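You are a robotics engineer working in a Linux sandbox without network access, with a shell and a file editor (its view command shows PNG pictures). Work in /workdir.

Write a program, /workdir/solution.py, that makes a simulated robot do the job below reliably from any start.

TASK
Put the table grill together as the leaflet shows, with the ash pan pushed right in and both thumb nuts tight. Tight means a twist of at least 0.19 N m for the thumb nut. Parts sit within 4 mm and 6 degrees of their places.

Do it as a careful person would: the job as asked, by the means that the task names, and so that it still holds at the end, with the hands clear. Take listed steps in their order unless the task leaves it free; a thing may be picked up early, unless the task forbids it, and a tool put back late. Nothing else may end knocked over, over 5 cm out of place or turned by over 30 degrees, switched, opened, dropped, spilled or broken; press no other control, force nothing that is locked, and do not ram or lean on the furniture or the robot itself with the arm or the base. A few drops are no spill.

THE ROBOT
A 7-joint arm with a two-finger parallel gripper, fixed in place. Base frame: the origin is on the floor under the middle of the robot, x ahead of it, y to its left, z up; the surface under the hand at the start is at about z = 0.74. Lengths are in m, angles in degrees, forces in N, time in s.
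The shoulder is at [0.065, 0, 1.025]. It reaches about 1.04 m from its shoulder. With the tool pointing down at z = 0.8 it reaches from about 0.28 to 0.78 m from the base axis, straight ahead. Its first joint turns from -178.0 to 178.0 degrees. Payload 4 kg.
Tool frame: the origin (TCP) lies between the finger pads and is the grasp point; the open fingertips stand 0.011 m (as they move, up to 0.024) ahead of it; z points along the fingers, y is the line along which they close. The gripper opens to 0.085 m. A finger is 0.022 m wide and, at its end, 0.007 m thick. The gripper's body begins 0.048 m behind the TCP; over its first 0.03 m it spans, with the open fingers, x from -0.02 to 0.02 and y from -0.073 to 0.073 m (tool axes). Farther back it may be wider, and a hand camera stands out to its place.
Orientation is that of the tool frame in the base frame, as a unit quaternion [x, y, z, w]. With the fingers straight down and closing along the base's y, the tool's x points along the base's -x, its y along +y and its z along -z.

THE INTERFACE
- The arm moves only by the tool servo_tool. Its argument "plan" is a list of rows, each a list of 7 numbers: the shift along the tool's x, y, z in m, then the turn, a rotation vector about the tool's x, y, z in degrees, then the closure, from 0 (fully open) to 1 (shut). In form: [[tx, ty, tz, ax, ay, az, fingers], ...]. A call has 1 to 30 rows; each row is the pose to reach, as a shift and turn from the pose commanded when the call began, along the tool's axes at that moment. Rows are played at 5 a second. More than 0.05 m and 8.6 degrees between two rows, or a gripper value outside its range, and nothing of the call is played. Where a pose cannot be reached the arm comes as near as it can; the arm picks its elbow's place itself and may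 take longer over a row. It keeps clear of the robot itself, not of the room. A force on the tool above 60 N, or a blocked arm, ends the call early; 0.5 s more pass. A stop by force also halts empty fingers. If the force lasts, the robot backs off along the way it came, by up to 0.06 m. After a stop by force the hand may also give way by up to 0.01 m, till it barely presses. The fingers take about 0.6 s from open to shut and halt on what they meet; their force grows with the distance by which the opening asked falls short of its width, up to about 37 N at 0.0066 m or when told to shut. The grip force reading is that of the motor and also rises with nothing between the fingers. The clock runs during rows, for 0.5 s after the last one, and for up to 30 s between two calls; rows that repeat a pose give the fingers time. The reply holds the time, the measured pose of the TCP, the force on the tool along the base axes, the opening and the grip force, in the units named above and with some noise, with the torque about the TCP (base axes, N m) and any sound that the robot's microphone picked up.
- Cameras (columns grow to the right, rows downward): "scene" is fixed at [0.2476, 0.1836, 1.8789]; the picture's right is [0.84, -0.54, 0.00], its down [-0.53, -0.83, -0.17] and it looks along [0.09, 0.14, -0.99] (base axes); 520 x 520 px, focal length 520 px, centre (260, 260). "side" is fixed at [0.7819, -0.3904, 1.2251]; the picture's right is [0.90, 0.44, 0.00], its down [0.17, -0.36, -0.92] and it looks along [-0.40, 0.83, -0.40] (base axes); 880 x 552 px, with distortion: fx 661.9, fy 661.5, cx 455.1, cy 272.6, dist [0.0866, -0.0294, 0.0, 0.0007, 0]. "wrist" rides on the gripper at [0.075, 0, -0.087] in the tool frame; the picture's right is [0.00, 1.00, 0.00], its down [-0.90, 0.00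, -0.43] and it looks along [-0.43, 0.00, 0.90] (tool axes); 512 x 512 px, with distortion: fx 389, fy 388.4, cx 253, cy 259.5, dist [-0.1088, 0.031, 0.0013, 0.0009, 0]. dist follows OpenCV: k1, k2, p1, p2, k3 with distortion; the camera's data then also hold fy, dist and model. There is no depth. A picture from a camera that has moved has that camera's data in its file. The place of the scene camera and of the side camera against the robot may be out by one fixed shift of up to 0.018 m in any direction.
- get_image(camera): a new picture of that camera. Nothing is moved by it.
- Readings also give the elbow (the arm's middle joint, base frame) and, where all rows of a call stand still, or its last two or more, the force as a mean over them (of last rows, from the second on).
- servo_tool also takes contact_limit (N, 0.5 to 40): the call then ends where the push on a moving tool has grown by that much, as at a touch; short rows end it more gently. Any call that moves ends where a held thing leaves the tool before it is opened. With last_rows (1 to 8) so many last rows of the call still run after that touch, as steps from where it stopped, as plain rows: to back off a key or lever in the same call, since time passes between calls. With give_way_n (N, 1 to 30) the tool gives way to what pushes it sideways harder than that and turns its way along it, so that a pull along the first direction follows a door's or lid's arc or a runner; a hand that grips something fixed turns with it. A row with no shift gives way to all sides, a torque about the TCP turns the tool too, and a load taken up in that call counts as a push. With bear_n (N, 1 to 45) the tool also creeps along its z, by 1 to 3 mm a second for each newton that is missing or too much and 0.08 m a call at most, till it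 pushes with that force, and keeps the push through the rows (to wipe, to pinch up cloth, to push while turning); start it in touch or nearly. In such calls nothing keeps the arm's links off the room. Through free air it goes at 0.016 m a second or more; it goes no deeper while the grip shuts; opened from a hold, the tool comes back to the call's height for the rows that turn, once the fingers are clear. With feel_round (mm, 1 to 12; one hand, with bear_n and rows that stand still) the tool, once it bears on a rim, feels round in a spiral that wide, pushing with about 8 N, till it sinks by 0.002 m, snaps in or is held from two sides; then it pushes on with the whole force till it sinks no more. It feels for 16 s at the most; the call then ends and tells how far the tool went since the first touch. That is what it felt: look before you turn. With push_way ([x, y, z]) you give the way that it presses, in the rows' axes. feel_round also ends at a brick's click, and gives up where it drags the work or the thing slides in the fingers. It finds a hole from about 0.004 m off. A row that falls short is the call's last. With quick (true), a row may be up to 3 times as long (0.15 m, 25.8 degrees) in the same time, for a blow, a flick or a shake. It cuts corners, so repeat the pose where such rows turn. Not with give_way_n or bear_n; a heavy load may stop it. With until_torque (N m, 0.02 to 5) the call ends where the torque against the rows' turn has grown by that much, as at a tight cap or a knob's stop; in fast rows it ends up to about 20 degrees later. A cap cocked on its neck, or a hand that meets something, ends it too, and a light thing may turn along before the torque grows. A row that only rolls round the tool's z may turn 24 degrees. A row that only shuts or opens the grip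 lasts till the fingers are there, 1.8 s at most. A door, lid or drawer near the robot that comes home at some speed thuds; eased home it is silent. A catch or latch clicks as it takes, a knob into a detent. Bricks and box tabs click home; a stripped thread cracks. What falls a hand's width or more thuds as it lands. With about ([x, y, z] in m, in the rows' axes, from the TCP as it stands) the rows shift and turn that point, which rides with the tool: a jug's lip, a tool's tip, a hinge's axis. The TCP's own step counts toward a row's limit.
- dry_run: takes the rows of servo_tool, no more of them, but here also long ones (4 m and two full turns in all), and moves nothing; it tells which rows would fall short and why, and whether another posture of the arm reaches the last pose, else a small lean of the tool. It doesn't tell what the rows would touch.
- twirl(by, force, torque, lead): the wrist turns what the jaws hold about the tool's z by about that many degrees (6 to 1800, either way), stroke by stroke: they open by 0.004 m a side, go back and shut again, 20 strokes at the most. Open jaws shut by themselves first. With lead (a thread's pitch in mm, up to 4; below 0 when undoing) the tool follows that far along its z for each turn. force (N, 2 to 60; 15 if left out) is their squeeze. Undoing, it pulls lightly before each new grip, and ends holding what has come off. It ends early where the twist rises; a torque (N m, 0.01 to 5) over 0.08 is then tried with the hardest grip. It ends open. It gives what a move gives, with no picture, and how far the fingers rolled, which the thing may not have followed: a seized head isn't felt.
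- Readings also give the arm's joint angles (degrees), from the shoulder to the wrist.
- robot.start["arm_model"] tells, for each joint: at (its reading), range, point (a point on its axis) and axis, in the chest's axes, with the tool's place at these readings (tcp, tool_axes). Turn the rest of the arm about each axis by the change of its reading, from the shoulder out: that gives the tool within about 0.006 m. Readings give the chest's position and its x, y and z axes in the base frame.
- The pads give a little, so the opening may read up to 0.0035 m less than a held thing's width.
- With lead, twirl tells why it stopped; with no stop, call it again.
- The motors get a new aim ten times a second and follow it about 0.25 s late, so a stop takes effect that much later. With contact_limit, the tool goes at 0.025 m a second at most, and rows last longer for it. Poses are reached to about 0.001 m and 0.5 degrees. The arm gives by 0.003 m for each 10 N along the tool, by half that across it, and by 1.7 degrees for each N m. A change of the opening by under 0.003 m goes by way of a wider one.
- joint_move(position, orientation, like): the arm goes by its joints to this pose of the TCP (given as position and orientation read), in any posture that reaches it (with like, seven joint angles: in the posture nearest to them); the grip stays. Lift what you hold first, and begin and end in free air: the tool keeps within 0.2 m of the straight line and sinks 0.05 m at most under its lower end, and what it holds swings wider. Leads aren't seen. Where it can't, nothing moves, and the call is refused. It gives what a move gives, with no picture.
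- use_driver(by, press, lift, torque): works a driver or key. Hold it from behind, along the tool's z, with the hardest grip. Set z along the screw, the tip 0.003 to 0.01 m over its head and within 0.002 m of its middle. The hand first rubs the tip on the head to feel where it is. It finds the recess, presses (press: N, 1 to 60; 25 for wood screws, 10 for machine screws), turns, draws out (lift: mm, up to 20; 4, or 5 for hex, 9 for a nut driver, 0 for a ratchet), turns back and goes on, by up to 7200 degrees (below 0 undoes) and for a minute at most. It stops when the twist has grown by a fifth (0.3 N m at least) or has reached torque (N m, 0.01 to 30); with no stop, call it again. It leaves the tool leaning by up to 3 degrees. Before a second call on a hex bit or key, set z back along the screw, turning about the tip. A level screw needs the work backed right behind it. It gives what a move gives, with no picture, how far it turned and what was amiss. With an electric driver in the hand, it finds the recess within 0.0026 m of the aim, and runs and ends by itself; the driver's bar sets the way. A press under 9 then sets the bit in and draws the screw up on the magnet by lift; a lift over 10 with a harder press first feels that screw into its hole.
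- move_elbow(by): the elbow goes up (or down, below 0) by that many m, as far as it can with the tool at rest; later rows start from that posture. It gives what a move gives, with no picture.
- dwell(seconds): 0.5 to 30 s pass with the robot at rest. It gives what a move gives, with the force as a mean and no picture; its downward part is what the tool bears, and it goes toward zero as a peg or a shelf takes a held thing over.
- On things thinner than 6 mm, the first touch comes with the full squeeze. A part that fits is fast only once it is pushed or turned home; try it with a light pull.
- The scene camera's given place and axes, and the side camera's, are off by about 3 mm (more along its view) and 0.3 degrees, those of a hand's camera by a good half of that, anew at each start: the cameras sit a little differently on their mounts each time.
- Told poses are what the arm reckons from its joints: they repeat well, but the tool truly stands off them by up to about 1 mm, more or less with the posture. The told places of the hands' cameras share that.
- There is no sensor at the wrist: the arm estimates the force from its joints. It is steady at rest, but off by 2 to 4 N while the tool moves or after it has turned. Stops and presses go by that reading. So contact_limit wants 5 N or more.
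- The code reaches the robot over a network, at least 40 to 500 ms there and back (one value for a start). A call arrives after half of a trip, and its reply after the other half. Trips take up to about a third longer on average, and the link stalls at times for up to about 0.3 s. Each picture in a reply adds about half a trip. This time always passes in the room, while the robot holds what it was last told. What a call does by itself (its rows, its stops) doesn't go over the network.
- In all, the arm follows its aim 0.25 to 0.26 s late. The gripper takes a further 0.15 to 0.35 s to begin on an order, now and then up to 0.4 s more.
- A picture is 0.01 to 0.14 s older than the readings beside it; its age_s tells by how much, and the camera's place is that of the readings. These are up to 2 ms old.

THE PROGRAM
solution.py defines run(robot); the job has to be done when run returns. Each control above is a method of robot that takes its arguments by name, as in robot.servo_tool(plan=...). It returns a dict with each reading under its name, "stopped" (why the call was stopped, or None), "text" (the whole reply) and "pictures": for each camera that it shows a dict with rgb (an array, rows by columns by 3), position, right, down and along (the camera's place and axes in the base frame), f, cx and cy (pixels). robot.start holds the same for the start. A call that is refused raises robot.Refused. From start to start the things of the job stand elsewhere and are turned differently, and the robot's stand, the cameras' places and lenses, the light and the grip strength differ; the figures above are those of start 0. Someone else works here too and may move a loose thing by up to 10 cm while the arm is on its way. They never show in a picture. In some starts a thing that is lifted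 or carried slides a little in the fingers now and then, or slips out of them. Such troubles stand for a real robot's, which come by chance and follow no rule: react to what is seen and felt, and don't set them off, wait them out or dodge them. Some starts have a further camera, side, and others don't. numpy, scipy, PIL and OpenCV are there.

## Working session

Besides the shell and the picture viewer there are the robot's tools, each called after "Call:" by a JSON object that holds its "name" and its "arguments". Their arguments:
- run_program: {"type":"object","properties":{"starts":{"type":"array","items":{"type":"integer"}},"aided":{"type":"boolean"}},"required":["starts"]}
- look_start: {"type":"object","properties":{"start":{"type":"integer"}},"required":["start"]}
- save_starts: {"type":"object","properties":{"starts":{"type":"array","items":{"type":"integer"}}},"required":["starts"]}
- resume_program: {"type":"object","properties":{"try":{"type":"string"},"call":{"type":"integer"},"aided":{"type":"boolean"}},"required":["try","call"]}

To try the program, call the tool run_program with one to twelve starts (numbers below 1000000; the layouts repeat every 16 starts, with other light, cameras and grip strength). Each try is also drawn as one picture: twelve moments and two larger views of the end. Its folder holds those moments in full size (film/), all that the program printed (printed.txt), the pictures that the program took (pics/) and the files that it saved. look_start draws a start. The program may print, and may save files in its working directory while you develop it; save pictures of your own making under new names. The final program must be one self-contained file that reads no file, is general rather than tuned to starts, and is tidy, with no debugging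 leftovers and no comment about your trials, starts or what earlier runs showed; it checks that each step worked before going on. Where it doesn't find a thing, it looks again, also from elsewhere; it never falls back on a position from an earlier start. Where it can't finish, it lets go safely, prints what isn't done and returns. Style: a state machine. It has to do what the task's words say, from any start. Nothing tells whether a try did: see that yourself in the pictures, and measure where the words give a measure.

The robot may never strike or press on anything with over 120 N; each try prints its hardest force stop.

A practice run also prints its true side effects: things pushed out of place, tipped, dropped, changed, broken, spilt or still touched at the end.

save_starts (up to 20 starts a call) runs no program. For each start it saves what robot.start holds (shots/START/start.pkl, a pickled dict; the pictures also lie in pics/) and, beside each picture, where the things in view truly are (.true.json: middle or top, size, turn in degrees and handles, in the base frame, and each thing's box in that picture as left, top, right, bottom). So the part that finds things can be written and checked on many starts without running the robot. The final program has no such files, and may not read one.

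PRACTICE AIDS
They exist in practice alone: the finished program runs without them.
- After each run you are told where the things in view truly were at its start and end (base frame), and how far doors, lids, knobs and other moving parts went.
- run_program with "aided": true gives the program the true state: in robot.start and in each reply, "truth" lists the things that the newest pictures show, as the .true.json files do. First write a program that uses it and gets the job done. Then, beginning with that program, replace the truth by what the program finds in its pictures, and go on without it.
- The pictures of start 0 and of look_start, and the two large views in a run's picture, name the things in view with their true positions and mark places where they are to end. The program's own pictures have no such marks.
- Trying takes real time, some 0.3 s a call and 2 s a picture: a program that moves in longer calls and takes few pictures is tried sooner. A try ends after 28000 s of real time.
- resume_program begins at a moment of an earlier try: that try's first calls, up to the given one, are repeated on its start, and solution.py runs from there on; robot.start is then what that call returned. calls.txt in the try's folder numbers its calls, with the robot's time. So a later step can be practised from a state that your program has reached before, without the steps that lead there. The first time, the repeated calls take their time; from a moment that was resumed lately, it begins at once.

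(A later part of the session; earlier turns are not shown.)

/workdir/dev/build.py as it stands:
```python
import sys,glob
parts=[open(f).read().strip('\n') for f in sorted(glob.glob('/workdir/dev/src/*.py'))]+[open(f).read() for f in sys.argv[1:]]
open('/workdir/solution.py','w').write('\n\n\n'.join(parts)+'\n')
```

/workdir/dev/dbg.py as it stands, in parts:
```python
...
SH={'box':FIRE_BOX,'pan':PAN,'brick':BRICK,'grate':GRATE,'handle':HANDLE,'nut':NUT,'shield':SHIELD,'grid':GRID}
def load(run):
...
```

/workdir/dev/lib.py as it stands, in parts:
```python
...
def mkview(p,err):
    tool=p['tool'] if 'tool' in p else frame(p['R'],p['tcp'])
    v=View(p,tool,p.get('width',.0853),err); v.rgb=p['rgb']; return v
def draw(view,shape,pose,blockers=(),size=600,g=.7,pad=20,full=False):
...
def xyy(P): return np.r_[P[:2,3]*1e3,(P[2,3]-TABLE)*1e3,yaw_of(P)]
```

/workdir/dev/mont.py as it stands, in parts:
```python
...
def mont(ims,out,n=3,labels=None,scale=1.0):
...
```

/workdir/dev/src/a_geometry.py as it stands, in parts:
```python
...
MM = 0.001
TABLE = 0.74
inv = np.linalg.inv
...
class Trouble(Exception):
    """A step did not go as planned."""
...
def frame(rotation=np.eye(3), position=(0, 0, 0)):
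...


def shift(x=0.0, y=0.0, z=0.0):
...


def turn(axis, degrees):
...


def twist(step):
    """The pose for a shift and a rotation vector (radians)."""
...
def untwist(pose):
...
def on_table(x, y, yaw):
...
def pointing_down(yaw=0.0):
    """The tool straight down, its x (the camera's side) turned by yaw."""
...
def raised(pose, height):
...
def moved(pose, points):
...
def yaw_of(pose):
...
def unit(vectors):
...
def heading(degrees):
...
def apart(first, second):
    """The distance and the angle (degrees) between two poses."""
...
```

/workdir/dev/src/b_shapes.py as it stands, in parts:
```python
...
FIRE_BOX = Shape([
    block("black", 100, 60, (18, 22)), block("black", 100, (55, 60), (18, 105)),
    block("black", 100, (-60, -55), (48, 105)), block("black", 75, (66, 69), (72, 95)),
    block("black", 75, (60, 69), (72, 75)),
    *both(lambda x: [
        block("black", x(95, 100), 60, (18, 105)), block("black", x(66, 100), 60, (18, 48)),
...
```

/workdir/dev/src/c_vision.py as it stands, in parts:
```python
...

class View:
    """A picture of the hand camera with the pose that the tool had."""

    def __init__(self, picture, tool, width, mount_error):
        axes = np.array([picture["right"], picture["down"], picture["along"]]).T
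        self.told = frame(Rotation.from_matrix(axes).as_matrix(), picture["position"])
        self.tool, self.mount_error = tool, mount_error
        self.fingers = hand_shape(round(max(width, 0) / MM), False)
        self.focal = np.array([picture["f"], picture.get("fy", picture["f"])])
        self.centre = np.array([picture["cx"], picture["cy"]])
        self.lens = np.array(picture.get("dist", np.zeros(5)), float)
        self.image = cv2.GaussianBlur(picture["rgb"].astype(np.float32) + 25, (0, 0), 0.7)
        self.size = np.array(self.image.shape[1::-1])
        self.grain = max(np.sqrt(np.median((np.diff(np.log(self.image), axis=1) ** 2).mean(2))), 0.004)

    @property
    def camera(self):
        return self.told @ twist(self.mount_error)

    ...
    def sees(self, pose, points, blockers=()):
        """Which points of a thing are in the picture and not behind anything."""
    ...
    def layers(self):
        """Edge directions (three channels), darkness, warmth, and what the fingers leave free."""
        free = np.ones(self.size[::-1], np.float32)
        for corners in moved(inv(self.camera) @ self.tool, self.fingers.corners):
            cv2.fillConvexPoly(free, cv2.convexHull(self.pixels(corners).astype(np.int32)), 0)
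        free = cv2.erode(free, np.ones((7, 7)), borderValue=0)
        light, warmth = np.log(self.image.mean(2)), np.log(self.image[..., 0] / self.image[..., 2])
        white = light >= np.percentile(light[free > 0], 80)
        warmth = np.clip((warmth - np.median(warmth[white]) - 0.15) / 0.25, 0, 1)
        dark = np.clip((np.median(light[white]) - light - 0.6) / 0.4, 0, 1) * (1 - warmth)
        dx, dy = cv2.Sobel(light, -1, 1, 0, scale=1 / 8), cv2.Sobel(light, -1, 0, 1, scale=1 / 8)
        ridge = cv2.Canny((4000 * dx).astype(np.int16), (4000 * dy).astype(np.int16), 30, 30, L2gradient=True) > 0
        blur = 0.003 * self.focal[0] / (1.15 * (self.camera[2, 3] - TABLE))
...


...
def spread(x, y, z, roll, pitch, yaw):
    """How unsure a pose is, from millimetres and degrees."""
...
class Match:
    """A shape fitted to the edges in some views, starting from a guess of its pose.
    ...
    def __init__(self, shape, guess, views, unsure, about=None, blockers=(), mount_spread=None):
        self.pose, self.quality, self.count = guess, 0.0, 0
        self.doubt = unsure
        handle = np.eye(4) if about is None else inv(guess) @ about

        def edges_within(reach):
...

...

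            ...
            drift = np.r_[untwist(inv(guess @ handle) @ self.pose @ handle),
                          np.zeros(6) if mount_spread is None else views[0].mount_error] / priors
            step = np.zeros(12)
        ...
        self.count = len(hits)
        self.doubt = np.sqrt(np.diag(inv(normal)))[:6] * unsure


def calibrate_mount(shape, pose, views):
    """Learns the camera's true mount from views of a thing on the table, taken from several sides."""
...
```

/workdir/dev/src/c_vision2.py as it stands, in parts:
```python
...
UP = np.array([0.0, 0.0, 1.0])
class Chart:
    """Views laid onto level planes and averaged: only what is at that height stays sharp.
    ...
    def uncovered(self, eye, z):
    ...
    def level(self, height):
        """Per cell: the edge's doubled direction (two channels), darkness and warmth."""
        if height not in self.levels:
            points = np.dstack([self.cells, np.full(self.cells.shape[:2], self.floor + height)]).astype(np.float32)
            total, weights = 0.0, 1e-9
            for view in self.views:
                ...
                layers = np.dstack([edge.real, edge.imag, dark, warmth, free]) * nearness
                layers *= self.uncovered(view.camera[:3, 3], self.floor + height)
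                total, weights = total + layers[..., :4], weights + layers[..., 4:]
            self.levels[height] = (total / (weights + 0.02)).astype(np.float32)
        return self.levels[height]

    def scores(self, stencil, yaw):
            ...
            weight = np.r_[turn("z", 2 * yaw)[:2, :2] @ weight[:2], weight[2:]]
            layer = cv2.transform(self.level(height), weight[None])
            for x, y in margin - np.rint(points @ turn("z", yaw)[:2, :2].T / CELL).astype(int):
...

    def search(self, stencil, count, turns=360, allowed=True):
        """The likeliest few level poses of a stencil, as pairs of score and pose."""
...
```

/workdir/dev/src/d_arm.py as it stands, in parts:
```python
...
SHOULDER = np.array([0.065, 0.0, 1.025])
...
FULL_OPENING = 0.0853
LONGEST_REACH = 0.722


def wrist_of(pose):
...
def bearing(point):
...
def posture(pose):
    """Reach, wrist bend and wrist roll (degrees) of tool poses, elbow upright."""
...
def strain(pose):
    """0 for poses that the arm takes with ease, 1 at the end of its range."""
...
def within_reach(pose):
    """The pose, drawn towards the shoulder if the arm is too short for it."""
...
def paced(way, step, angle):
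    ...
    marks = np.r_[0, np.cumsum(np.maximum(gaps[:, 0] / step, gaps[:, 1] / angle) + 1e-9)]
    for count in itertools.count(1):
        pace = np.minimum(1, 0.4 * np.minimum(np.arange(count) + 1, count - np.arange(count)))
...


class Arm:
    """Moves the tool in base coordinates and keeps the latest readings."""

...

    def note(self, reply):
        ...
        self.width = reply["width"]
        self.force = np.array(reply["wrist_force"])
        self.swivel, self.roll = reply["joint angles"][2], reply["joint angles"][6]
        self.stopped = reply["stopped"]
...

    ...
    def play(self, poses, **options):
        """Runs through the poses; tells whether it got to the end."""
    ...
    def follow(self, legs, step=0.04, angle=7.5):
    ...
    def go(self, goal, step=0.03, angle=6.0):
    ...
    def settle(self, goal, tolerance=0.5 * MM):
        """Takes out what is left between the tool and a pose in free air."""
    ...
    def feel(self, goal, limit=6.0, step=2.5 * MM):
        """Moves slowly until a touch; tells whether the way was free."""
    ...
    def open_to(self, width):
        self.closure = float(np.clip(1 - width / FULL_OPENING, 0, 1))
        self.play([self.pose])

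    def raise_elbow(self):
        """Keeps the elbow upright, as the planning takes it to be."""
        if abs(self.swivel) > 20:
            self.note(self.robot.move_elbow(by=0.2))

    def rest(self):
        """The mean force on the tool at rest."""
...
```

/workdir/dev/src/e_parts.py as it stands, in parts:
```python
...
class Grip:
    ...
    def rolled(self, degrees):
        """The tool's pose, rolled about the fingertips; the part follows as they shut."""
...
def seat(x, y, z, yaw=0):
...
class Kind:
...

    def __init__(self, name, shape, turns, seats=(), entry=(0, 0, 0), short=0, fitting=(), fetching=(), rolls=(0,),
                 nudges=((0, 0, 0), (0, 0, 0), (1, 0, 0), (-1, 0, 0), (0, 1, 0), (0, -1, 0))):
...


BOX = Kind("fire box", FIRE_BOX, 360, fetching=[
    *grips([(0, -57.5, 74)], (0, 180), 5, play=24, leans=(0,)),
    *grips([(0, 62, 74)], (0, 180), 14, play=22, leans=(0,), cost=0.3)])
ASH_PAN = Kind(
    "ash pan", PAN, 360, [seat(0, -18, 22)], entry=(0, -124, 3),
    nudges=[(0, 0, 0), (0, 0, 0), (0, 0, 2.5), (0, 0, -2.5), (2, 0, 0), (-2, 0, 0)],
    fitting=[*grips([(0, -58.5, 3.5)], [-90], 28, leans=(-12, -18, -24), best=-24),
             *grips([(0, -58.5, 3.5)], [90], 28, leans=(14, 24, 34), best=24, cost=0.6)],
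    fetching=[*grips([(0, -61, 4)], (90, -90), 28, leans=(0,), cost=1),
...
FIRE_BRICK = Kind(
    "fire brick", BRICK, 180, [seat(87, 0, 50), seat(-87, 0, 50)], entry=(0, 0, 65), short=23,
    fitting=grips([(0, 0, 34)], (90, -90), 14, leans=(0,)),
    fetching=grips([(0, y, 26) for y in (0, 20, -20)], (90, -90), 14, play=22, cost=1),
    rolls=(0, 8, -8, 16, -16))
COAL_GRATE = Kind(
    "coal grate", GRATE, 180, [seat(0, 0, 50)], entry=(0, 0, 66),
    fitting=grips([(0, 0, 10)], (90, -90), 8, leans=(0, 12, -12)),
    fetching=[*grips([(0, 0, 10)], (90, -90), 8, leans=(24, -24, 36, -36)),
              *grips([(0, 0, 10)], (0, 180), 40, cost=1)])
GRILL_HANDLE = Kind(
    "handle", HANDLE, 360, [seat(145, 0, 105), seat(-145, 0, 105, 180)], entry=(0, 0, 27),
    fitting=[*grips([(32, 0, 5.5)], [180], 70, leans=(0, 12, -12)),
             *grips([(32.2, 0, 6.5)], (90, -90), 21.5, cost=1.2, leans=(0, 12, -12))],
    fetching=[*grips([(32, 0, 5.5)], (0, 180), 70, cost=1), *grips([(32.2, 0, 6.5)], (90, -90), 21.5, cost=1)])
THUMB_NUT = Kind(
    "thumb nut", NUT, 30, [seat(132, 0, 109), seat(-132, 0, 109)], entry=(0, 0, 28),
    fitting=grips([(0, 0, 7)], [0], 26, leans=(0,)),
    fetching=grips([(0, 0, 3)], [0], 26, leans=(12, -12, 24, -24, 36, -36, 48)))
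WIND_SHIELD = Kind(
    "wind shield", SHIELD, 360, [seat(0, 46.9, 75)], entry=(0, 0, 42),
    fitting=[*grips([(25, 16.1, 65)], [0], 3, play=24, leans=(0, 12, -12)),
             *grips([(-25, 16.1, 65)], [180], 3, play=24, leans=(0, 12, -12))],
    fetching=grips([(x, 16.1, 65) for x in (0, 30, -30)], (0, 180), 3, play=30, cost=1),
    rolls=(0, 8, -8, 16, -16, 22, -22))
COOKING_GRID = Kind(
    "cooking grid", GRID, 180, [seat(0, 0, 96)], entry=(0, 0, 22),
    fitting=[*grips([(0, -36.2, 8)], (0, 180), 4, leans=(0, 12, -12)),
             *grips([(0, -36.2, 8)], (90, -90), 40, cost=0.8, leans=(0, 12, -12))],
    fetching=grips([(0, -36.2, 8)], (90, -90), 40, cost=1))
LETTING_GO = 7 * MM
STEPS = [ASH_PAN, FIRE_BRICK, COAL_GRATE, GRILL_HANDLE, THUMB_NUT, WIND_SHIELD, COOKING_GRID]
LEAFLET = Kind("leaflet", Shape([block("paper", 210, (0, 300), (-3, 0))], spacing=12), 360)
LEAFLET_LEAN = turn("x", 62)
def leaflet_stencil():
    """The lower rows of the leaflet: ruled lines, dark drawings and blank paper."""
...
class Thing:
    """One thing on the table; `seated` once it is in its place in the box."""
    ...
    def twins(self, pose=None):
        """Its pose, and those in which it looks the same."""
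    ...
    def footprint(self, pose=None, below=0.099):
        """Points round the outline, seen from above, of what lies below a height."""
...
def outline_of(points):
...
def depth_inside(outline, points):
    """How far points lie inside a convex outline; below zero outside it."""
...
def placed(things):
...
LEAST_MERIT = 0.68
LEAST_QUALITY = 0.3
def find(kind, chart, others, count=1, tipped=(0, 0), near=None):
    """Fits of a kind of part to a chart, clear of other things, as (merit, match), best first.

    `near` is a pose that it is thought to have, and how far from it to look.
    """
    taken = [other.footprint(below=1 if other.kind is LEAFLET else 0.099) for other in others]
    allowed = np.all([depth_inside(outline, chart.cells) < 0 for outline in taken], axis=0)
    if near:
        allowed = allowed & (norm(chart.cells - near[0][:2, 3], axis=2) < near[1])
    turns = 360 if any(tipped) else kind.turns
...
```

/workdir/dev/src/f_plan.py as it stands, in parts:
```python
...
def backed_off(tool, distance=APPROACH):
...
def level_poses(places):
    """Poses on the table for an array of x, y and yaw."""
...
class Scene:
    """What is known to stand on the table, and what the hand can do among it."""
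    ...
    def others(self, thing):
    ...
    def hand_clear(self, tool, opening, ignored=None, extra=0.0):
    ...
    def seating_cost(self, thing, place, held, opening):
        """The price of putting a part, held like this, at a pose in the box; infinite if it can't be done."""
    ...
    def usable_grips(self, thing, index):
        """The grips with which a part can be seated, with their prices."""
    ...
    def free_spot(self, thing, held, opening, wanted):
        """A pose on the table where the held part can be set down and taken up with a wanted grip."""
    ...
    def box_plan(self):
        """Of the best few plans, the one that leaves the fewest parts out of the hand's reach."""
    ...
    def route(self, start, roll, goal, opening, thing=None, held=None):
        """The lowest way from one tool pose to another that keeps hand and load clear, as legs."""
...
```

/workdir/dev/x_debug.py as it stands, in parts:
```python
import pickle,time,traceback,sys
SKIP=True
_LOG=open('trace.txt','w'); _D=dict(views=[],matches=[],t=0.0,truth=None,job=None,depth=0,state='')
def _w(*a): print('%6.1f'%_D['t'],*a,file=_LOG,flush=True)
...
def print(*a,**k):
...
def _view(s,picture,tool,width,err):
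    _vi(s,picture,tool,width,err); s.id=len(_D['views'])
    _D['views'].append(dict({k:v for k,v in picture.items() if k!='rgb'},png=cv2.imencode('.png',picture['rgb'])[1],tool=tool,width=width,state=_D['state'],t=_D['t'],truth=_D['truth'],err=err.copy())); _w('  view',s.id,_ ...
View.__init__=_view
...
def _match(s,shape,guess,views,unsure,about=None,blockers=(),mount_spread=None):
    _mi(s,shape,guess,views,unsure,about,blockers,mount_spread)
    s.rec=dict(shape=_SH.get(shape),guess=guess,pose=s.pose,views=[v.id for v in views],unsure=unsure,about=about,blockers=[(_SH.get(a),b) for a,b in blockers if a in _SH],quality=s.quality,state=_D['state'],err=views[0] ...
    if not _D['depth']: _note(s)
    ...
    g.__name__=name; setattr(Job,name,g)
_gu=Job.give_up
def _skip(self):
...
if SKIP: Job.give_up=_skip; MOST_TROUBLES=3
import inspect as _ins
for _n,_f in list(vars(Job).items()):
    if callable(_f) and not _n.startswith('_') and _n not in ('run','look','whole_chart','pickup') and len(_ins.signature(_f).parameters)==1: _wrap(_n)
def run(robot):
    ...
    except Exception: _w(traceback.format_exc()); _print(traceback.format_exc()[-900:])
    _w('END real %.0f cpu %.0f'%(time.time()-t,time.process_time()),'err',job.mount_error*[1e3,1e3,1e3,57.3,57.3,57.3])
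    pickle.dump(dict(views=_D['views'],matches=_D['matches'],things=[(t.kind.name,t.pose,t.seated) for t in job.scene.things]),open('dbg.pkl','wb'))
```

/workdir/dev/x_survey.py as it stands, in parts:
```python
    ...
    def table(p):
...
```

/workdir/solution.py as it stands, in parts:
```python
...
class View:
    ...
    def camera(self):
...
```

```bash
cd /workdir/dev
python3 - <<'E'
def sub(p,a,b,n=1):
    s=open(p).read(); assert a in s,(p,a); open(p,'w').write(s.replace(a,b) if n==0 else s.replace(a,b,n))
p='src/c_vision.py'
sub(p,'''class View:
    """A picture of the hand camera with the pose that the tool had."""

    def __init__(self, picture, tool, width, mount_error):
''','''class Optics:
    """What is learnt about the hand camera: the error of its mount and its colour cast."""

    def __init__(self):
        self.mount_error = np.zeros(6)
        self.casts = []


class View:
    """A picture of the hand camera with the pose that the tool had."""

    def __init__(self, picture, tool, width, optics):
''')
sub(p,"self.tool, self.mount_error = tool, mount_error","self.tool, self.optics = tool, optics")
sub(p,'''axis=1) ** 2).mean(2))), 0.004)
''','''axis=1) ** 2).mean(2))), 0.004)
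        colours = self.image[::4, ::4].reshape(-1, 3)
        self.white = np.median(colours[colours.sum(1) >= np.percentile(colours.sum(1), 82)], axis=0)
        optics.casts.append(np.log(self.white[0] / self.white[2]))
''')
sub(p,"twist(self.mount_error)","twist(self.optics.mount_error)")
sub(p,'''        white = light >= np.percentile(light[free > 0], 80)
        warmth = np.clip((warmth - np.median(warmth[white]) - 0.15) / 0.25, 0, 1)
        dark = np.clip((np.median(light[white]) - light - 0.6) / 0.4, 0, 1) * (1 - warmth)
''','''        cast = min(np.log(self.white[0] / self.white[2]), np.percentile(self.optics.casts, 40) + 0.05)
        warmth = np.clip((warmth - cast - 0.15) / 0.25, 0, 1)
        dark = np.clip((np.log(self.white.mean()) - light - 0.6) / 0.4, 0, 1) * (1 - warmth)
''')
sub(p,"views[0].mount_error","views[0].optics.mount_error",0)
sub(p,"        self.doubt = unsure\n","")
sub(p,"        self.doubt = np.sqrt(np.diag(inv(normal)))[:6] * unsure\n","")
p='src/e_parts.py'
sub(p,'''for outline in taken], axis=0)
''','''for outline in taken], axis=0)
    allowed = allowed & (cv2.blur(chart.level(0)[..., 3], (37, 37)) < 0.55)
''')
sub(p,'''    `near` is a pose that it is thought to have, and how far from it to look.
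''','''    `near` is a pose that it is thought to have, and how far from it to look.
    Wide wooden surfaces, such as the floor, are left out.
''')
sub(p,"entry=(0, 0, 0), short=0,","entry=(0, 0, 0), short=1,")
sub(p,"entry=(0, 0, 27),","entry=(0, 0, 27), short=2,")
p='src/d_arm.py'
sub(p,'''        self.force = np.array(reply["wrist_force"])
''','''        self.force, self.time = np.array(reply["wrist_force"]), reply["time_s"]
''')
sub(p,"if abs(self.swivel) > 20:","if abs(self.swivel) > 30:")
sub(p,'''        self.closure = float(np.clip(1 - width / FULL_OPENING, 0, 1))
        self.play([self.pose])
''','''        self.closure = closure_for(width)
        self.play([self.pose])

    def stroke(self, place, loose, snug, lead):
        """One stroke of a screwing motion at a place: open, roll back, and, if snug is given, grip and turn."""
        offset = [float(value) for value in moved(inv(self.pose), place)]
        back = np.linspace(0, self.roll - STROKE / 2, 8)
        rows = [(0, 0, loose), *((0, angle, loose) for angle in back[1:]), (0, back[-1], loose)]
        if snug:
            rows += [(0, back[-1], snug), (lead, back[-1], snug)]
            rows += [(lead, back[-1] + angle, snug) for angle in np.linspace(0, STROKE, 8)[1:]]
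        plan = [[*offset[:2], offset[2] + sunk, 0, 0, float(angle), closure_for(width)] for sunk, angle, width in rows]
        plan.insert(0, [0, 0, 0, 0, 0, 0, closure_for(loose)])
        self.closure = plan[-1][-1]
        self.note(self.robot.servo_tool(plan=plan, until_torque=0.15))
''')
sub(p,'''class Arm:''','''def closure_for(width):
    return float(np.clip(1 - width / FULL_OPENING, 0, 1))


class Arm:''')
sub(p,"LONGEST_REACH = 0.722\n","LONGEST_REACH = 0.722\nSTROKE = 160\n")
s=open(p).read(); i=s.index('    def rest(self):'); open(p,'w').write(s[:i].rstrip()+'\n')
# dev helpers
sub('lib.py',"    v=View(p,tool,p.get('width',.0853),err); v.rgb","    if not isinstance(err,Optics): o=Optics(); o.mount_error=err; err=o\n    v=View(p,tool,p.get('width',.0853),err); v.rgb")
p='x_debug.py'
sub(p,"err=err.copy()","err=err.mount_error.copy()")
sub(p,"views[0].mount_error.copy()","views[0].optics.mount_error.copy()")
sub(p,"job.mount_error*","job.optics.mount_error*")
sub(p,"('run','look','whole_chart','pickup')","('run','look','whole_chart','pickup','cover','holding','fitted')")
s=open(p).read(); i=s.index('_gu=Job.give_up'); j=s.index('import inspect as _ins'); open(p,'w').write((s[:i]+s[j:]).replace('SKIP=True\n','LONGEST_TIME=1500\n'))
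E
cat > src/g_job.py <<'E'
# ---------------------------------------------------------------------- the job

TIGHT = 0.30
PITCH = 1.0 * MM
MOST_TROUBLES, MOST_VISITS, LONGEST_TIME = 6, 90, 3000


class Job:
    """The state machine: every state is a method that returns the next state."""

    def __init__(self, robot):
        self.robot, self.arm, self.scene, self.optics = robot, Arm(robot), Scene(), Optics()
        self.views = []
        self.tasks = [(kind, index) for kind in STEPS for index in range(len(kind.seats))]
        self.thing = self.grip = self.held = self.place = self.seat = self.wanted = None
        self.troubles = self.visits = self.misses = 0
        overview = robot.start["pictures"]["scene"]
        drop = (TABLE - overview["position"][2]) / overview["along"][2]
        self.middle = bearing(np.add(overview["position"], drop * np.array(overview["along"])))

    def run(self):
        state = self.survey
        while state:
            self.visits += 1
            if self.troubles > MOST_TROUBLES or self.visits > MOST_VISITS or self.arm.time > LONGEST_TIME:
                state = self.give_up
            try:
                state = state()
            except (Trouble, self.robot.Refused) as trouble:
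                print(f"{state.__name__}: {trouble}")
                self.troubles += 1
                state = None if state == self.give_up else self.recover

    # ---- seeing

    def look(self):
        picture = self.robot.get_image(camera="wrist")["pictures"]["wrist"]
        return View(picture, self.arm.pose, self.arm.width, self.optics)

    def look_from(self, point, distance, roll):
        """A view of a point from above, the camera turned by roll against the arm's line."""
        for lean in range(0, 50, 4):
            outward = turn("z", bearing(point))
            tool = shift(*point) @ outward @ turn("y", -lean) @ pointing_down(roll) @ shift(0.02, 0, -distance)
            if strain(tool) < 0.8:
                break
        self.travel(within_reach(tool))
        return self.look()

    def sweep(self, bearings, reach=0.54, lean=6):
        for angle in sorted(bearings, key=lambda a: a * np.sign(bearings.mean() - bearing(self.arm.pose[:3, 3]))):
            self.travel(shift(*(SHOULDER + reach * heading(angle))[:2], TABLE + 0.41)
                        @ turn("z", angle) @ turn("y", -lean) @ pointing_down(90))
            self.views.append(self.look())

    def cover(self):
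        return moved(self.scene.box.pose, FIRE_BOX.corners)

    def whole_chart(self, cover=()):
        corners = [view.tool[:2, 3] + 0.42 * heading(angle)[:2] for view in self.views for angle in range(0, 360, 90)]
        return Chart(self.views, np.min(corners, 0), np.max(corners, 0), cover)

    def fitted(self, but):
        """The box and what sits in it, as things that may hide another."""
        return placed(other for other in self.scene.others(but) if other.seated)

    def spot(self, thing, views, within=0.06):
        """Finds a thing that stands on the table near its known place; tells whether it is there."""
        is_box = thing.kind is BOX
        chart = Chart(views, thing.pose[:2, 3] - within - 0.12, thing.pose[:2, 3] + within + 0.12,
                      () if is_box else self.cover())
        found = find(thing.kind, chart, [] if is_box else self.scene.others(thing), near=(thing.pose, within))
        if not found or found[0][0] < LEAST_MERIT - 0.1 * is_box:
            return False
        pose = min(thing.twins(found[0][1].pose), key=lambda twin: apart(twin, thing.pose)[1])
        if is_box:
            self.move_box_to(pose)
        else:
            thing.pose = on_table(*pose[:2, 3], yaw_of(thing.pose if thing.kind is THUMB_NUT else pose))
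        return True

    def holding(self):
        return self.held is not None and self.arm.width > max(MM, self.grip.width - 0.005)

    def measure_held(self, view, roll=0.0):
        """Fits the part in the fingers, also if it has slid; tells whether that worked."""
        if not self.holding():
            raise Trouble(f"the {self.thing.kind.name} is not in the fingers")
        pads = view.tool @ shift(z=self.grip.tip - 0.008)
        loose = 0.1 if self.grip.width < 0.006 else 0.6 + abs(roll) / 3

        def fit(pitch, unsure):
            guess = pads @ turn("y", pitch) @ inv(pads) @ view.tool @ self.held
            return Match(self.thing.shape, guess, [view], unsure, pads, self.fitted(self.thing))

        match = fit(0, spread(2.2, 0.3, 2.2, loose, 3, min(loose, 0.6)))
        if match.quality < 0.5:
            slid = [fit(pitch, spread(5, 0.3, 5, loose, 3, 0.2)) for pitch in (-24, -12, 0, 12, 24)]
            match = max([match, *slid], key=lambda other: other.quality + 0.1 * (other is match))
        if match.quality > LEAST_QUALITY:
            self.held = inv(view.tool) @ match.pose
        self.thing.pose = view.tool @ self.held
        return match.quality > LEAST_QUALITY

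    def measure_box(self, view):
        """Fits the box in a view; tells whether it is in its place, as far as the view shows."""
        box = self.scene.box
        match = Match(FIRE_BOX, on_table(*box.pose[:2, 3], yaw_of(box.pose)), [view],
                      spread(1.5, 1.5, 0.7, 0, 0, 0.3), blockers=placed([self.thing]) + self.fitted(box))
        if match.count > 60 and match.quality > LEAST_QUALITY:
            self.move_box_to(match.pose)
        return match.count <= 60 or match.quality > LEAST_QUALITY

    def move_box_to(self, pose):
        """Takes note of a new pose of the box, with all that is seated in it."""
        change = pose @ inv(self.scene.box.pose)
        for thing in self.scene.things:
            if thing.seated:
                thing.pose = change @ thing.pose

    def measure_seated(self, views):
        """Fits the part at its seat and cocked in it; gives the likeliest fit."""
        thing, seated = self.thing, self.scene.box.pose @ self.seat
        guesses = [seated, shift(*0.01 * self.scene.box.pose[:3, :3] @ unit(thing.kind.entry)) @ seated]
        for way, axis in ((0, "y"), (1, "x")) * (thing.kind is not ASH_PAN):
            half = thing.shape.corners[..., way].max()
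            angle = min(10, np.degrees(0.006 / half)) * (1 - 2 * way)
            for sign in (1, -1):
                pivot = shift(*sign * half * np.eye(3)[way])
                guesses.append(seated @ pivot @ turn(axis, sign * angle) @ inv(pivot))
        tilt = 0.3 if thing.kind is ASH_PAN else 2
        matches = [Match(thing.shape, guess, views, spread(1.5, 1.5, 1.5, tilt, tilt, 1), blockers=self.fitted(thing))
                   for guess in guesses]
        return max(matches, key=lambda match: match.quality + 0.06 * (match is matches[0]))

    # ---- moving

    def travel(self, goal):
        self.arm.raise_elbow()
        carried = self.thing if self.held is not None else None
        legs = self.scene.route(self.arm.pose, self.arm.roll, goal, self.arm.width, carried, self.held)
        self.arm.follow(legs, *((0.04, 7.5) if carried is None else (0.03, 6.0)))

    def close_on(self, tool, grip):
        """Brings the open fingers round a thing and shuts them."""
        arm = self.arm
        arm.go(within_reach(backed_off(tool, 0.05)))
        if not arm.feel(tool, 7.0, 0.004):
            raise Trouble("the fingers met something")
        arm.settle(tool, 0.8 * MM)
        arm.open_to(0)
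        if not max(MM, grip.width - 0.004) < arm.width < grip.width + 0.004:
            raise Trouble("the fingers did not close on the part")

    def lower(self, tool, direction, past=0.0, limit=6.0):
        """Feels its way to a pose, or a little past it; gives how far it stayed short of it."""
        self.arm.feel(shift(*(past * direction)) @ tool, limit, 0.002)
        return (tool[:3, 3] - self.arm.pose[:3, 3]) @ direction

    def let_go(self, opening):
        self.held = None
        self.arm.open_to(opening)
        self.arm.go(within_reach(backed_off(self.arm.pose, 0.06)), 0.02)

    def seated_tool(self, offset):
        """The tool's pose with the held part at an offset (in the box's frame) from its seat."""
        nudge = np.array(self.thing.kind.nudges[self.misses % len(self.thing.kind.nudges)]) * MM
        return self.scene.box.pose @ shift(*(offset + nudge)) @ self.seat @ inv(self.held)

    def pickup(self):
        if self.place is None:
            return self.scene.pickup(self.thing, self.thing.kind.grips)
        return self.scene.pickup(self.thing, self.wanted, self.wanted)

    # ---- states: getting ready

    def survey(self):
        """Looks over the table until the fire box is found."""
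        self.views = []
        for offsets in (np.arange(-66, 61, 21), np.array([-100, -83, 75, 92])):
            self.sweep(self.middle + offsets)
            chart = self.whole_chart()
            found = find(BOX, chart, [])
            if found and found[0][0] > LEAST_MERIT - 0.1:
                self.scene.box = Thing(BOX, found[0][1].pose)
                self.scene.box.seated = True
                self.scene.things = [self.scene.box] + [
                    Thing(LEAFLET, level @ LEAFLET_LEAN)
                    for score, level in chart.search(leaflet_stencil(), 1) if score > 0.7]
                return self.calibrate
        raise Trouble("the fire box is not in sight")

    def calibrate(self):
        """Views the box from four sides, to tell its front and to learn the camera's true mount."""
        box = self.scene.box
        close = [self.look_from(moved(box.pose, 0.105 * UP), distance, roll)
                 for distance, roll in ((0.15, 125), (0.09, 45), (0.15, -35), (0.09, -115))]
        views = close + [view for view in self.views if view.sees(box.pose, box.shape.points).mean() > 0.6]
        match = calibrate_mount(FIRE_BOX, box.pose, views)
        turned = Match(FIRE_BOX, match.pose @ turn("z", 180), views, spread(1, 1, 0, 0, 0, 0.5))
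        if turned.quality > match.quality:
            match = calibrate_mount(FIRE_BOX, turned.pose, views)
        if match.quality < 0.5:
            raise Trouble("the fire box does not look as it should")
        box.pose = match.pose
        self.views += close
        return self.take_stock

    def take_stock(self):
        """Finds all the parts, looking again from elsewhere for those that are missing."""
        scene = self.scene
        for first, reach, lean in ((-66, 0.54, 6), (-76, 0.56, 16), (-76, 0.42, 0)):
            if lean != 6 or not self.views:
                self.sweep(self.middle + np.arange(first, 65, 21), reach, lean)
            chart = self.whole_chart(self.cover())
            missing = []
            for kind in (ASH_PAN, COAL_GRATE, GRILL_HANDLE, THUMB_NUT, FIRE_BRICK, WIND_SHIELD, COOKING_GRID):
                count = len(kind.seats) - sum(thing.kind is kind for thing in scene.things)
                found = [match for merit, match in find(kind, chart, scene.things, count)
                         if merit > LEAST_MERIT][:count] if count else []
                scene.things += [Thing(kind, match.pose) for match in found]
                missing += [kind.name] * (count - len(found))
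            if not missing:
                break
        self.views = []
        if missing:
            raise Trouble("not in sight: " + ", ".join(missing))
        if scene.table is None:
            scene.table = outline_of(np.vstack([thing.footprint(below=0.01) for thing in scene.things]))
        return self.choose

    def choose(self):
        if not self.tasks:
            return self.finish
        if sum(bool(thing.kind.seats) for thing in self.scene.things) < sum(len(kind.seats) for kind in STEPS):
            return self.take_stock
        return self.arrange if self.tasks[0][0] is ASH_PAN else self.plan_step

    def arrange(self):
        """Makes room for the box to stand where the arm can do every step."""
        self.scene.box_way, self.grip, in_the_way = self.scene.box_plan()
        for thing in in_the_way:
            if self.scene.pickup(thing, thing.kind.grips):
                self.thing, self.place, self.wanted = thing, None, thing.kind.fitting
                return self.fetch
        if in_the_way:
            self.thing = in_the_way[0]
            raise Trouble(f"the {self.thing.kind.name} is in the way and out of reach")
        return self.slide_box if self.grip else self.plan_step

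    def slide_box(self):
        """Leads the box over the table by one of its walls."""
        arm, box, grip, way = self.arm, self.scene.box, self.grip, self.scene.box_way
        self.thing, before = box, box.pose
        arm.open_to(grip.opening)
        self.travel(within_reach(backed_off(box.pose @ grip.pose, 0.07)))
        if not self.spot(box, [self.look()], 0.12):
            return self.seek_box
        if apart(before, box.pose)[0] > 0.006:
            return self.arrange
        self.close_on(box.pose @ grip.pose, grip)
        tools = level_poses(way) @ grip.pose
        start = arm.pose @ inv(tools[0])
        try:
            arm.follow([[arm.pose, *(raised(start @ tool, 0.003) for tool in tools)]], 0.008, 2.5)
        finally:
            led = arm.pose @ inv(grip.pose)
            box.pose = on_table(*led[:2, 3], yaw_of(led))
        arm.go(raised(arm.pose, -0.002))
        arm.open_to(grip.opening)
        arm.go(within_reach(raised(arm.pose, 0.1)))
        return self.arrange if self.spot(box, [self.look()], 0.05) else self.seek_box

    def plan_step(self):
        """Picks the part for the next seat; one that can't go straight there is first laid nearer."""
        scene, (kind, index) = self.scene, self.tasks[0]
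        parts = scene.loose(kind)
        self.wanted = scene.usable_grips(parts[0], index)
        if not self.wanted:
            self.thing = scene.box
            raise Trouble(f"the hand does not get to the seat of the {kind.name}")
        for choice, prices, self.place in ((self.wanted, self.wanted, index), (kind.grips, None, None)):
            options = [(pickup[0], part) for part in parts if (pickup := scene.pickup(part, choice, prices))]
            if options:
                self.thing = min(options, key=lambda option: option[0])[1]
                return self.fetch
        for other in sorted(scene.loose(), key=lambda other: apart(other.pose, parts[0].pose)[0])[1:4]:
            without = Scene()
            without.things = scene.others(other)
            if without.pickup(parts[0], kind.grips) and scene.pickup(other, other.kind.grips):
                self.thing, self.wanted = other, other.kind.fitting
                return self.fetch
        self.thing = parts[0]
        raise Trouble(f"the {kind.name} is out of reach")

    # ---- states: fitting a part

    def fetch(self):
        """Looks at the part from close by, takes it and lifts it."""
        arm, thing, before = self.arm, self.thing, self.thing.pose
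        _, grip, twin, roll = self.pickup()
        self.grip = grip
        arm.open_to(grip.opening)
        self.travel(within_reach(backed_off(twin @ grip.rolled(roll))))
        if not self.spot(thing, [self.look()]):
            return self.seek
        tool = thing.pose @ inv(before) @ twin @ grip.rolled(roll)
        distance, angle = apart(before, thing.pose)
        if distance > 0.012 or angle > 10 or strain(tool) > 1:
            return self.choose
        self.close_on(tool, grip)
        self.held, self.misses = inv(grip.pose), 0
        lifted = within_reach(raised(arm.pose, 0.012))
        arm.follow([[arm.pose, lifted, within_reach(raised(lifted, 0.025))]], 0.012, 3.0)
        measured = self.measure_held(self.look(), roll)
        return self.line_up if measured and self.place is not None else self.set_aside

    def set_aside(self):
        """Sets the held part down at a free spot."""
        spot = self.scene.free_spot(self.thing, self.held, self.grip.opening, self.wanted)
        if spot is None:
            raise Trouble(f"there is no room for the {self.thing.kind.name}")
        self.travel(raised(spot @ inv(self.held), 0.03))
        if self.measure_held(self.look()):
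            self.arm.go(raised(spot @ inv(self.held), 0.012))
        self.lower(spot @ inv(self.held), -UP, 0.0015)
        self.thing.pose = spot
        self.let_go(self.grip.opening)
        return self.choose

    def line_up(self):
        """Carries the part to its seat's entry, and measures it and the box in one picture."""
        arm, scene, thing, kind = self.arm, self.scene, self.thing, self.thing.kind
        cost, self.seat = min(((scene.seating_cost(thing, place, self.held, self.grip.width + LETTING_GO), place)
                               for place in thing.twins(kind.seats[self.place])), key=lambda option: option[0])
        if cost == np.inf:
            return self.set_aside
        if apart(arm.pose, self.seated_tool(kind.entry))[0] > 0.01:
            self.travel(self.seated_tool(kind.entry))
        for _ in range(3):
            view = self.look()
            if not self.measure_held(view):
                return self.set_aside
            if not self.measure_box(view):
                return self.seek_box
            distance, angle = apart(arm.pose, self.seated_tool(kind.entry))
            arm.settle(self.seated_tool(kind.entry))
            if distance < 0.004 and angle < 2.5:
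                break
        return {ASH_PAN: self.slide_in, THUMB_NUT: self.start_nut}.get(kind, self.lower_in)

    def back_out(self):
        """After a miss: back to the entry, to measure again."""
        if not self.arm.feel(self.seated_tool(self.thing.kind.entry), 20.0, 0.005) and self.holding():
            return self.release
        self.misses += 1
        if self.misses >= len(self.thing.kind.nudges):
            self.troubles += 1
            return self.set_aside
        return self.seek_box if self.misses == 2 and self.thing.kind is ASH_PAN else self.line_up

    def slide_in(self):
        """Slides the pan through the slot and pushes it right home."""
        arm, inward = self.arm, self.scene.box.pose[:3, 1]
        if not arm.feel(self.seated_tool((0, -0.085, 0.003)), 7.0, 0.003):
            return self.back_out
        self.misses = 0 if self.thing.kind.nudges[self.misses][2] else self.misses
        if self.lower(self.seated_tool((0, -0.008, 0.0015)), inward, 0, 10.0) > 0.01:
            return self.back_out
        if self.lower(self.seated_tool((0, 0, 0.001)), inward, 0.0035, 7.0) > 0.002:
            return self.back_out
        return self.release

    def lower_in(self):
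        """Lowers the part to just above its seat, or as near to it as the fingers can go."""
        thing = self.thing
        goal = self.seated_tool(thing.kind.short * UP)
        expected = goal @ self.held
        if self.lower(goal, -UP) > 0.002:
            return self.back_out
        self.measure_held(self.look())
        distance, angle = apart(thing.pose, expected)
        return self.release if distance < 0.004 and angle < 4 else self.back_out

    def start_nut(self):
        """Lowers the nut over the stud's tip, down to the first thread."""
        if not 0.003 < self.lower(self.seated_tool((0, 0, 0)), -UP, 0, 5.0) < 0.0095:
            return self.back_out
        return self.tighten

    def tighten(self):
        """Runs the nut down stroke by stroke and tightens it."""
        arm, width = self.arm, self.grip.width
        lowest = self.seated_tool((0, 0, 0))[:3, 3]
        height, lead = arm.pose[2, 3] - lowest[2], PITCH * STROKE / 360
        self.held, self.thing.pose = None, self.scene.box.pose @ self.seat
        running = True
        for _ in range(26):
            place = lowest + max(height, 0) * UP
            if apart(arm.pose, pointing_down(yaw_of(arm.pose)))[1] > 1.2:
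                arm.open_to(width + 0.009)
                arm.go(shift(*place) @ pointing_down(yaw_of(arm.pose)))
            arm.stroke(place, width + 0.009, width - 0.003 if running else None, lead)
            height -= lead
            if running:
                running = height > -0.001 and not arm.stopped
                continue
            arm.note(self.robot.twirl(by=STROKE - 10, force=15, torque=TIGHT, lead=PITCH / MM))
            if arm.stopped and "torque" in arm.stopped:
                return self.release
        raise Trouble("the thumb nut does not come tight")

    def release(self):
        self.thing.pose = self.scene.box.pose @ self.seat
        self.let_go(self.grip.width + (0.012 if self.thing.kind is THUMB_NUT else LETTING_GO))
        return self.inspect

    def inspect(self):
        """Checks that the part sits in its seat; in doubt, also from another side."""
        thing, box = self.thing, self.scene.box
        self.arm.open_to(FULL_OPENING)
        views = [self.look()]
        for _ in range(2):
            self.measure_box(views[-1])
            match = self.measure_seated(views)
            distance, angle = apart(match.pose, box.pose @ self.seat)
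            standing_out = moved(inv(box.pose), match.pose[:3, 3])[1] - self.seat[1, 3] < -0.002
            if match.quality > 0.4 and distance < 0.004 and angle < 5 and not (thing.kind is ASH_PAN and standing_out):
                thing.pose, thing.seated = box.pose @ self.seat, True
                self.tasks.pop(0)
                self.troubles = self.visits = 0
                return self.choose
            if len(views) == 1:
                side = posture(self.arm.pose)[2]
                views.append(self.look_from(thing.pose[:3, 3] + 0.02 * UP, 0.13, side - np.copysign(100, side)))
        if match.quality <= 0.4 or thing.kind is THUMB_NUT:
            raise Trouble(f"the {thing.kind.name} is not in its seat")
        thing.pose = match.pose
        return self.retake

    def retake(self):
        """Takes a part that sits badly in the fingers again."""
        tool = self.thing.pose @ self.grip.pose
        if not self.scene.hand_clear(tool, self.grip.width + LETTING_GO, self.thing, -MM):
            raise Trouble(f"the {self.thing.kind.name} sits badly and is out of the fingers' reach")
        self.arm.open_to(self.grip.width + LETTING_GO)
        self.travel(within_reach(backed_off(tool, 0.06)))
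        self.close_on(tool, self.grip)
        self.held = inv(self.grip.pose)
        return self.back_out

    # ---- states: when something is amiss

    def seek_box(self):
        """Looks for the box when it is not where it was."""
        box = self.scene.box
        self.arm.go(within_reach(raised(self.arm.pose, 0.03)))
        views = []
        for roll in (60, -60):
            views.append(self.look_from(moved(box.pose, 0.105 * UP), 0.22, roll))
            if self.spot(box, views, 0.13):
                return self.line_up if self.holding() and self.place is not None else self.choose
        raise Trouble("the fire box is not in sight")

    def seek(self):
        """Looks round for a part that is not where it was; else it is searched for all over the table."""
        thing = self.thing
        self.arm.open_to(FULL_OPENING)
        thing.pose = on_table(*thing.pose[:2, 3], yaw_of(thing.pose))
        views = []
        for distance, roll in ((0.27, 70), (0.27, -70), (0.18, 0)):
            views.append(self.look_from(thing.pose[:3, 3], distance, roll))
            if self.spot(thing, views, 0.16):
                return self.choose
        self.scene.things.remove(thing)
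        self.thing = None
        return self.choose

    def recover(self):
        """Keeps what is in the fingers; else opens them, draws back and looks again."""
        arm = self.arm
        if self.scene.table is None:
            return self.survey
        if self.holding():
            arm.go(within_reach(raised(arm.pose, 0.02)))
            return self.set_aside
        if self.held is not None:
            self.thing.pose, self.held = arm.pose @ self.held, None
        if self.grip and arm.width < self.grip.opening - 0.002:
            arm.open_to(self.grip.opening)
        arm.go(within_reach(backed_off(arm.pose, 0.05)))
        if self.thing is None or self.thing.seated:
            return self.seek_box
        return self.seek

    def finish(self):
        self.arm.go(within_reach(raised(self.arm.pose, 0.08)))
        print("The grill is put together.")

    def give_up(self):
        """Sets down what is held, draws the hand back and tells what is left."""
        print("Not done: " + (", ".join(kind.name for kind, _ in self.tasks) or "drawing the hand back"))
        if self.holding():
            self.arm.feel(raised(self.arm.pose, TABLE - (self.arm.pose @ self.held)[2, 3] - 0.002), 6.0, 0.004)
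        self.let_go(self.grip.opening if self.grip else FULL_OPENING)


def run(robot):
    Job(robot).run()
E
python3 - <<'E'
s=open('src/g_job.py').read()
s=s.replace("        self.misses = 0 if self.thing.kind.nudges[self.misses][2] else self.misses\n","")
open('src/g_job.py','w').write(s)
E
cat > z.py <<'E'
from dbg import *
import json
# floor false positive on start 35
o=Optics(); V=[]
from PIL import Image
M=frame(np.array([[0,1,0],[-.9,0,-.43],[-.43,0,.9]]).T,(.075,0,-.087)); M[:3,:3]=Rotation.from_matrix(M[:3,:3]).as_matrix()
for f in sorted(glob.glob('/workdir/runs/008_start35/pics/*wrist.json'))[1:12]:
    p=json.load(open(f)); p['rgb']=np.array(Image.open(f[:-4]+'png').convert('RGB'))
    cam=frame(Rotation.from_matrix(np.array([p['right'],p['down'],p['along']]).T).as_matrix(),p['position']); p['tool']=cam@inv(M); V.append(mkview(p,o))
print(np.array(o.casts))
c=[v.tool[:2,3]+.42*heading(a)[:2] for v in V for a in range(0,360,90)]
box=Thing(BOX,find(BOX,Chart(V[:7],np.min(c,0),np.max(c,0)),[])[0][1].pose)
box.pose=calibrate_mount(FIRE_BOX,box.pose,V[7:]).pose
ch=Chart(V,np.min(c,0),np.max(c,0),moved(box.pose,FIRE_BOX.corners)); T=[box]
for kind in (ASH_PAN, COAL_GRATE, GRILL_HANDLE, THUMB_NUT, FIRE_BRICK, WIND_SHIELD, COOKING_GRID):
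    n=len(kind.seats); F=find(kind,ch,T,n); print(kind.name,[(round(a,2),xyy(m.pose).round()) for a,m in F[:n+1]]); T+=[Thing(kind,m.pose) for a,m in F[:n]]
L=ch.level(0)[...,3]; mont([(L*255).astype(np.uint8)[::-1],((cv2.blur(L,(37,37))<.55)*255).astype(np.uint8)[::-1],V[0].rgb[::2,::2]],'/tmp/m0.png')
# cocked handle
D=load('008_start46')
class J: pass
for k,m in enumerate(D['matches']):
  if m['state']=='inspect' and m['shape']!='box':
    j=J(); kind=[x for x in STEPS if x.shape is SH[m['shape']]][0]; j.thing=Thing(kind,m['guess']); j.scene=J(); j.scene.box=Thing(BOX,D['matches'][k-1]['pose']); j.seat=inv(j.scene.box.pose)@m['guess']; j.fitted=lambda t:[(SH[a],b) for a,b in m['blockers']]
    M=Job.measure_seated(j,[view(D,m['views'][0],m['err'])]); print(m['shape'],'%.2f -> %.2f'%(m['quality'],M.quality),untwist(inv(m['guess'])@M.pose)*[1e3,1e3,1e3,57,57,57])
E
python3 z.py; python3 build.py x_debug.py
```

```text
[0.14 0.14 0.12 0.09 0.08 0.08 0.02 0.11 0.13 0.11 0.08]
ash pan [(np.float64(1.15), array([598., 154.,   0., -12.])), (np.float64(0.5), array([-340.,  639.,    0.,   45.]))]
coal grate [(np.float64(1.26), array([108., 591.,   0., 145.])), (np.float64(0.7), array([213., 731.,   0., 142.]))]
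handle [(np.float64(1.13), array([253., 287.,  -0.,  35.])), (np.float64(0.95), array([ 24., 480.,  -0.,  23.])), (np.float64(0.53), array([-45., 616.,   0., 113.]))]
thumb nut [(np.float64(1.08), array([340., 251.,  -0.,  -0.])), (np.float64(0.96), array([145., 425.,  -0.,  -0.])), (np.float64(0.58), array([446., 129.,  -0.,  15.]))]
fire brick [(np.float64(1.11), array([-39., 650.,   0., 111.])), (np.float64(0.98), array([468.,  94.,   0.,  32.])), (np.float64(0.69), array([-293.,  609.,   -0.,  135.]))]
wind shield [(np.float64(0.83), array([325., 825.,   0., 135.])), (np.float64(0.79), array([754., 389.,   0., 137.]))]
cooking grid [(np.float64(0.9), array([195., 742.,   0., 142.]))]
pan 0.59 -> 0.66 [-0.53  2.66  1.37 -0.04 -0.07 -0.02]
brick 0.67 -> 0.67 [-0.19  0.26  0.13  0.03  0.12 -0.1 ]
brick 0.83 -> 0.77 [-0.36 -0.48  0.34 -0.07 -0.81 -0.29]
grate 0.61 -> 0.62 [-1.57  0.51 -0.26 -0.26 -0.13  0.16]
handle 0.74 -> 0.74 [ 0.73  0.52  0.17 -0.62  0.48 -0.24]
handle 0.49 -> 0.68 [0.65 0.25 6.23 0.14 9.09 0.18]
nut 0.70 -> 0.70 [ 0.57 -0.02  0.15  0.4   0.64 -0.01]
nut 0.79 -> 0.76 [ 0.92 -0.89  1.22  0.54  0.12  0.03]
shield 0.74 -> 0.74 [ 0.2  -0.67  0.76 -0.33  0.01  0.06]
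grid 0.64 -> 0.65 [ 0.7  -0.42  0.63 -0.05  0.1  -0.1 ]
```

View /tmp/m0.png

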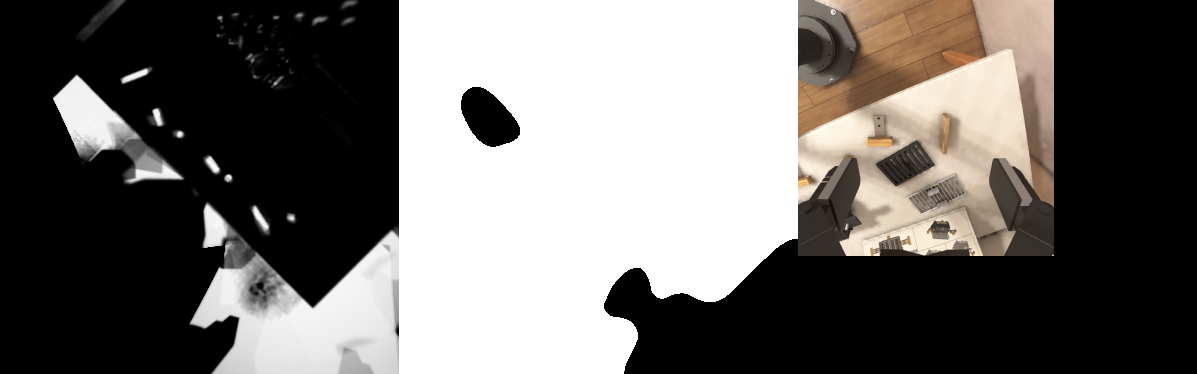

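```bash
cd /workdir/dev; python3 - <<'E'
def sub(p,a,b,n=1):
    s=open(p).read(); assert a in s,(p,a); open(p,'w').write(s.replace(a,b) if n==0 else s.replace(a,b,n))
p='src/c_vision2.py'
sub(p,"doubled direction (two channels), darkness and warmth.","doubled direction (two channels), darkness, warmth and how well it is seen.")
sub(p,"total, weights = 0.0, 1e-9","total = 0.0")
sub(p,"""                layers *= self.uncovered(view.camera[:3, 3], self.floor + height)
                total, weights = total + layers[..., :4], weights + layers[..., 4:]
            self.levels[height] = (total / (weights + 0.02)).astype(np.float32)
        return self.levels[height]
""","""                total = total + layers * self.uncovered(view.camera[:3, 3], self.floor + height)
            total = (total / (total[..., 4:] + 0.02)).astype(np.float32)
            self.levels[height] = total[..., :4].copy(), total[..., 4].copy()
        return self.levels[height]

    @functools.cached_property
    def off_floor(self):
        \"\"\"Which cells are not part of a wide wooden surface.\"\"\"
        layers, seen = self.level(0)
        return cv2.blur(layers[..., 3], (37, 37)) < 0.5 * cv2.blur(seen, (37, 37))
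""")
sub(p,"cv2.transform(self.level(height), weight[None])","cv2.transform(self.level(height)[0], weight[None])")
p='src/e_parts.py'
sub(p,"    allowed = allowed & (cv2.blur(chart.level(0)[..., 3], (37, 37)) < 0.55)\n","")
sub(p,"np.all([depth_inside(outline, chart.cells) < 0 for outline in taken], axis=0)","np.all([chart.off_floor, *(depth_inside(outline, chart.cells) < 0 for outline in taken)], axis=0)")
sub(p,"    Wide wooden surfaces, such as the floor, are left out.\n","")
sub('z.py',"L=ch.level(0)[...,3]; mont","sys.exit(); mont")
E
python3 z.py | cut -c1-220; python3 build.py x_debug.py; python3 -m pyflakes ../solution.py 2>&1 | head; grep -n "LONGEST_TIME" ../solution.py
```

```text
[0.14 0.14 0.12 0.09 0.08 0.08 0.02 0.11 0.13 0.11 0.08]
ash pan [(np.float64(1.15), array([598., 154.,   0., -12.])), (np.float64(0.5), array([-340.,  639.,    0.,   45.]))]
coal grate [(np.float64(1.26), array([108., 591.,   0., 145.])), (np.float64(0.7), array([213., 731.,   0., 142.]))]
handle [(np.float64(1.13), array([253., 287.,  -0.,  35.])), (np.float64(0.95), array([ 24., 480.,  -0.,  23.])), (np.float64(0.53), array([-45., 616.,   0., 113.]))]
thumb nut [(np.float64(1.08), array([340., 251.,  -0.,  -0.])), (np.float64(0.96), array([145., 425.,  -0.,  -0.])), (np.float64(0.58), array([446., 129.,  -0.,  15.]))]
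fire brick [(np.float64(1.11), array([-39., 650.,   0., 111.])), (np.float64(0.98), array([468.,  94.,   0.,  32.])), (np.float64(0.63), array([308.,  93.,  -0.,  44.]))]
wind shield [(np.float64(0.83), array([325., 825.,   0., 135.])), (np.float64(0.79), array([754., 389.,   0., 137.]))]
cooking grid [(np.float64(0.9), array([195., 742.,   0., 142.]))]
python3.13: No module named pyflakes
1203:MOST_TROUBLES, MOST_VISITS, LONGEST_TIME = 6, 90, 3000
1223:            if self.troubles > MOST_TROUBLES or self.visits > MOST_VISITS or self.arm.time > LONGEST_TIME:
1710:LONGEST_TIME=1500
```

```bash
cd /workdir/dev; sed -i 's/for count in itertools.count(1):/for count in range(1, 300):/' src/d_arm.py; grep -n "while \|itertools.count" src/*.py; python3 build.py x_debug.py
cat > tl.sh <<'E'
#!/bin/bash
# timeline of states
for r in "$@"; do for d in /workdir/runs/$r*/; do echo "== $(basename $d) $(tail -1 $d/trace.txt | cut -c1-28)"; grep -E "STATE|PRINT" $d/trace.txt | grep -v -E "STATE (choose|plan_step|release)" | awk '{ if($2=="PRINT"){$2="";printf "\n  !!%s\n",$0} else {k=$4; if($5!="place")k=$5; if(k!=last){printf "[%s] ",k; last=k}; printf "%d:%s ", $1,$3}}'; echo; done; done
E
cat > tr.sh <<'E'
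#!/bin/bash
# trace between times: tr.sh run t0 t1 [regex]
awk -v a=$2 -v b=$3 '$1>=a&&$1<=b' /workdir/runs/$1*/trace.txt | grep -E "${4:-.}" | sed "s/  */ /g; s/servo_tool {'plan': /s/; s/, 'contact_limit':/ cl/; s/the force on the tool.*//; s/\[ /[/g" | cut -c1-${5:-170}
E
chmod +x tl.sh tr.sh
```

```text
src/g_job.py:23:        while state:
```

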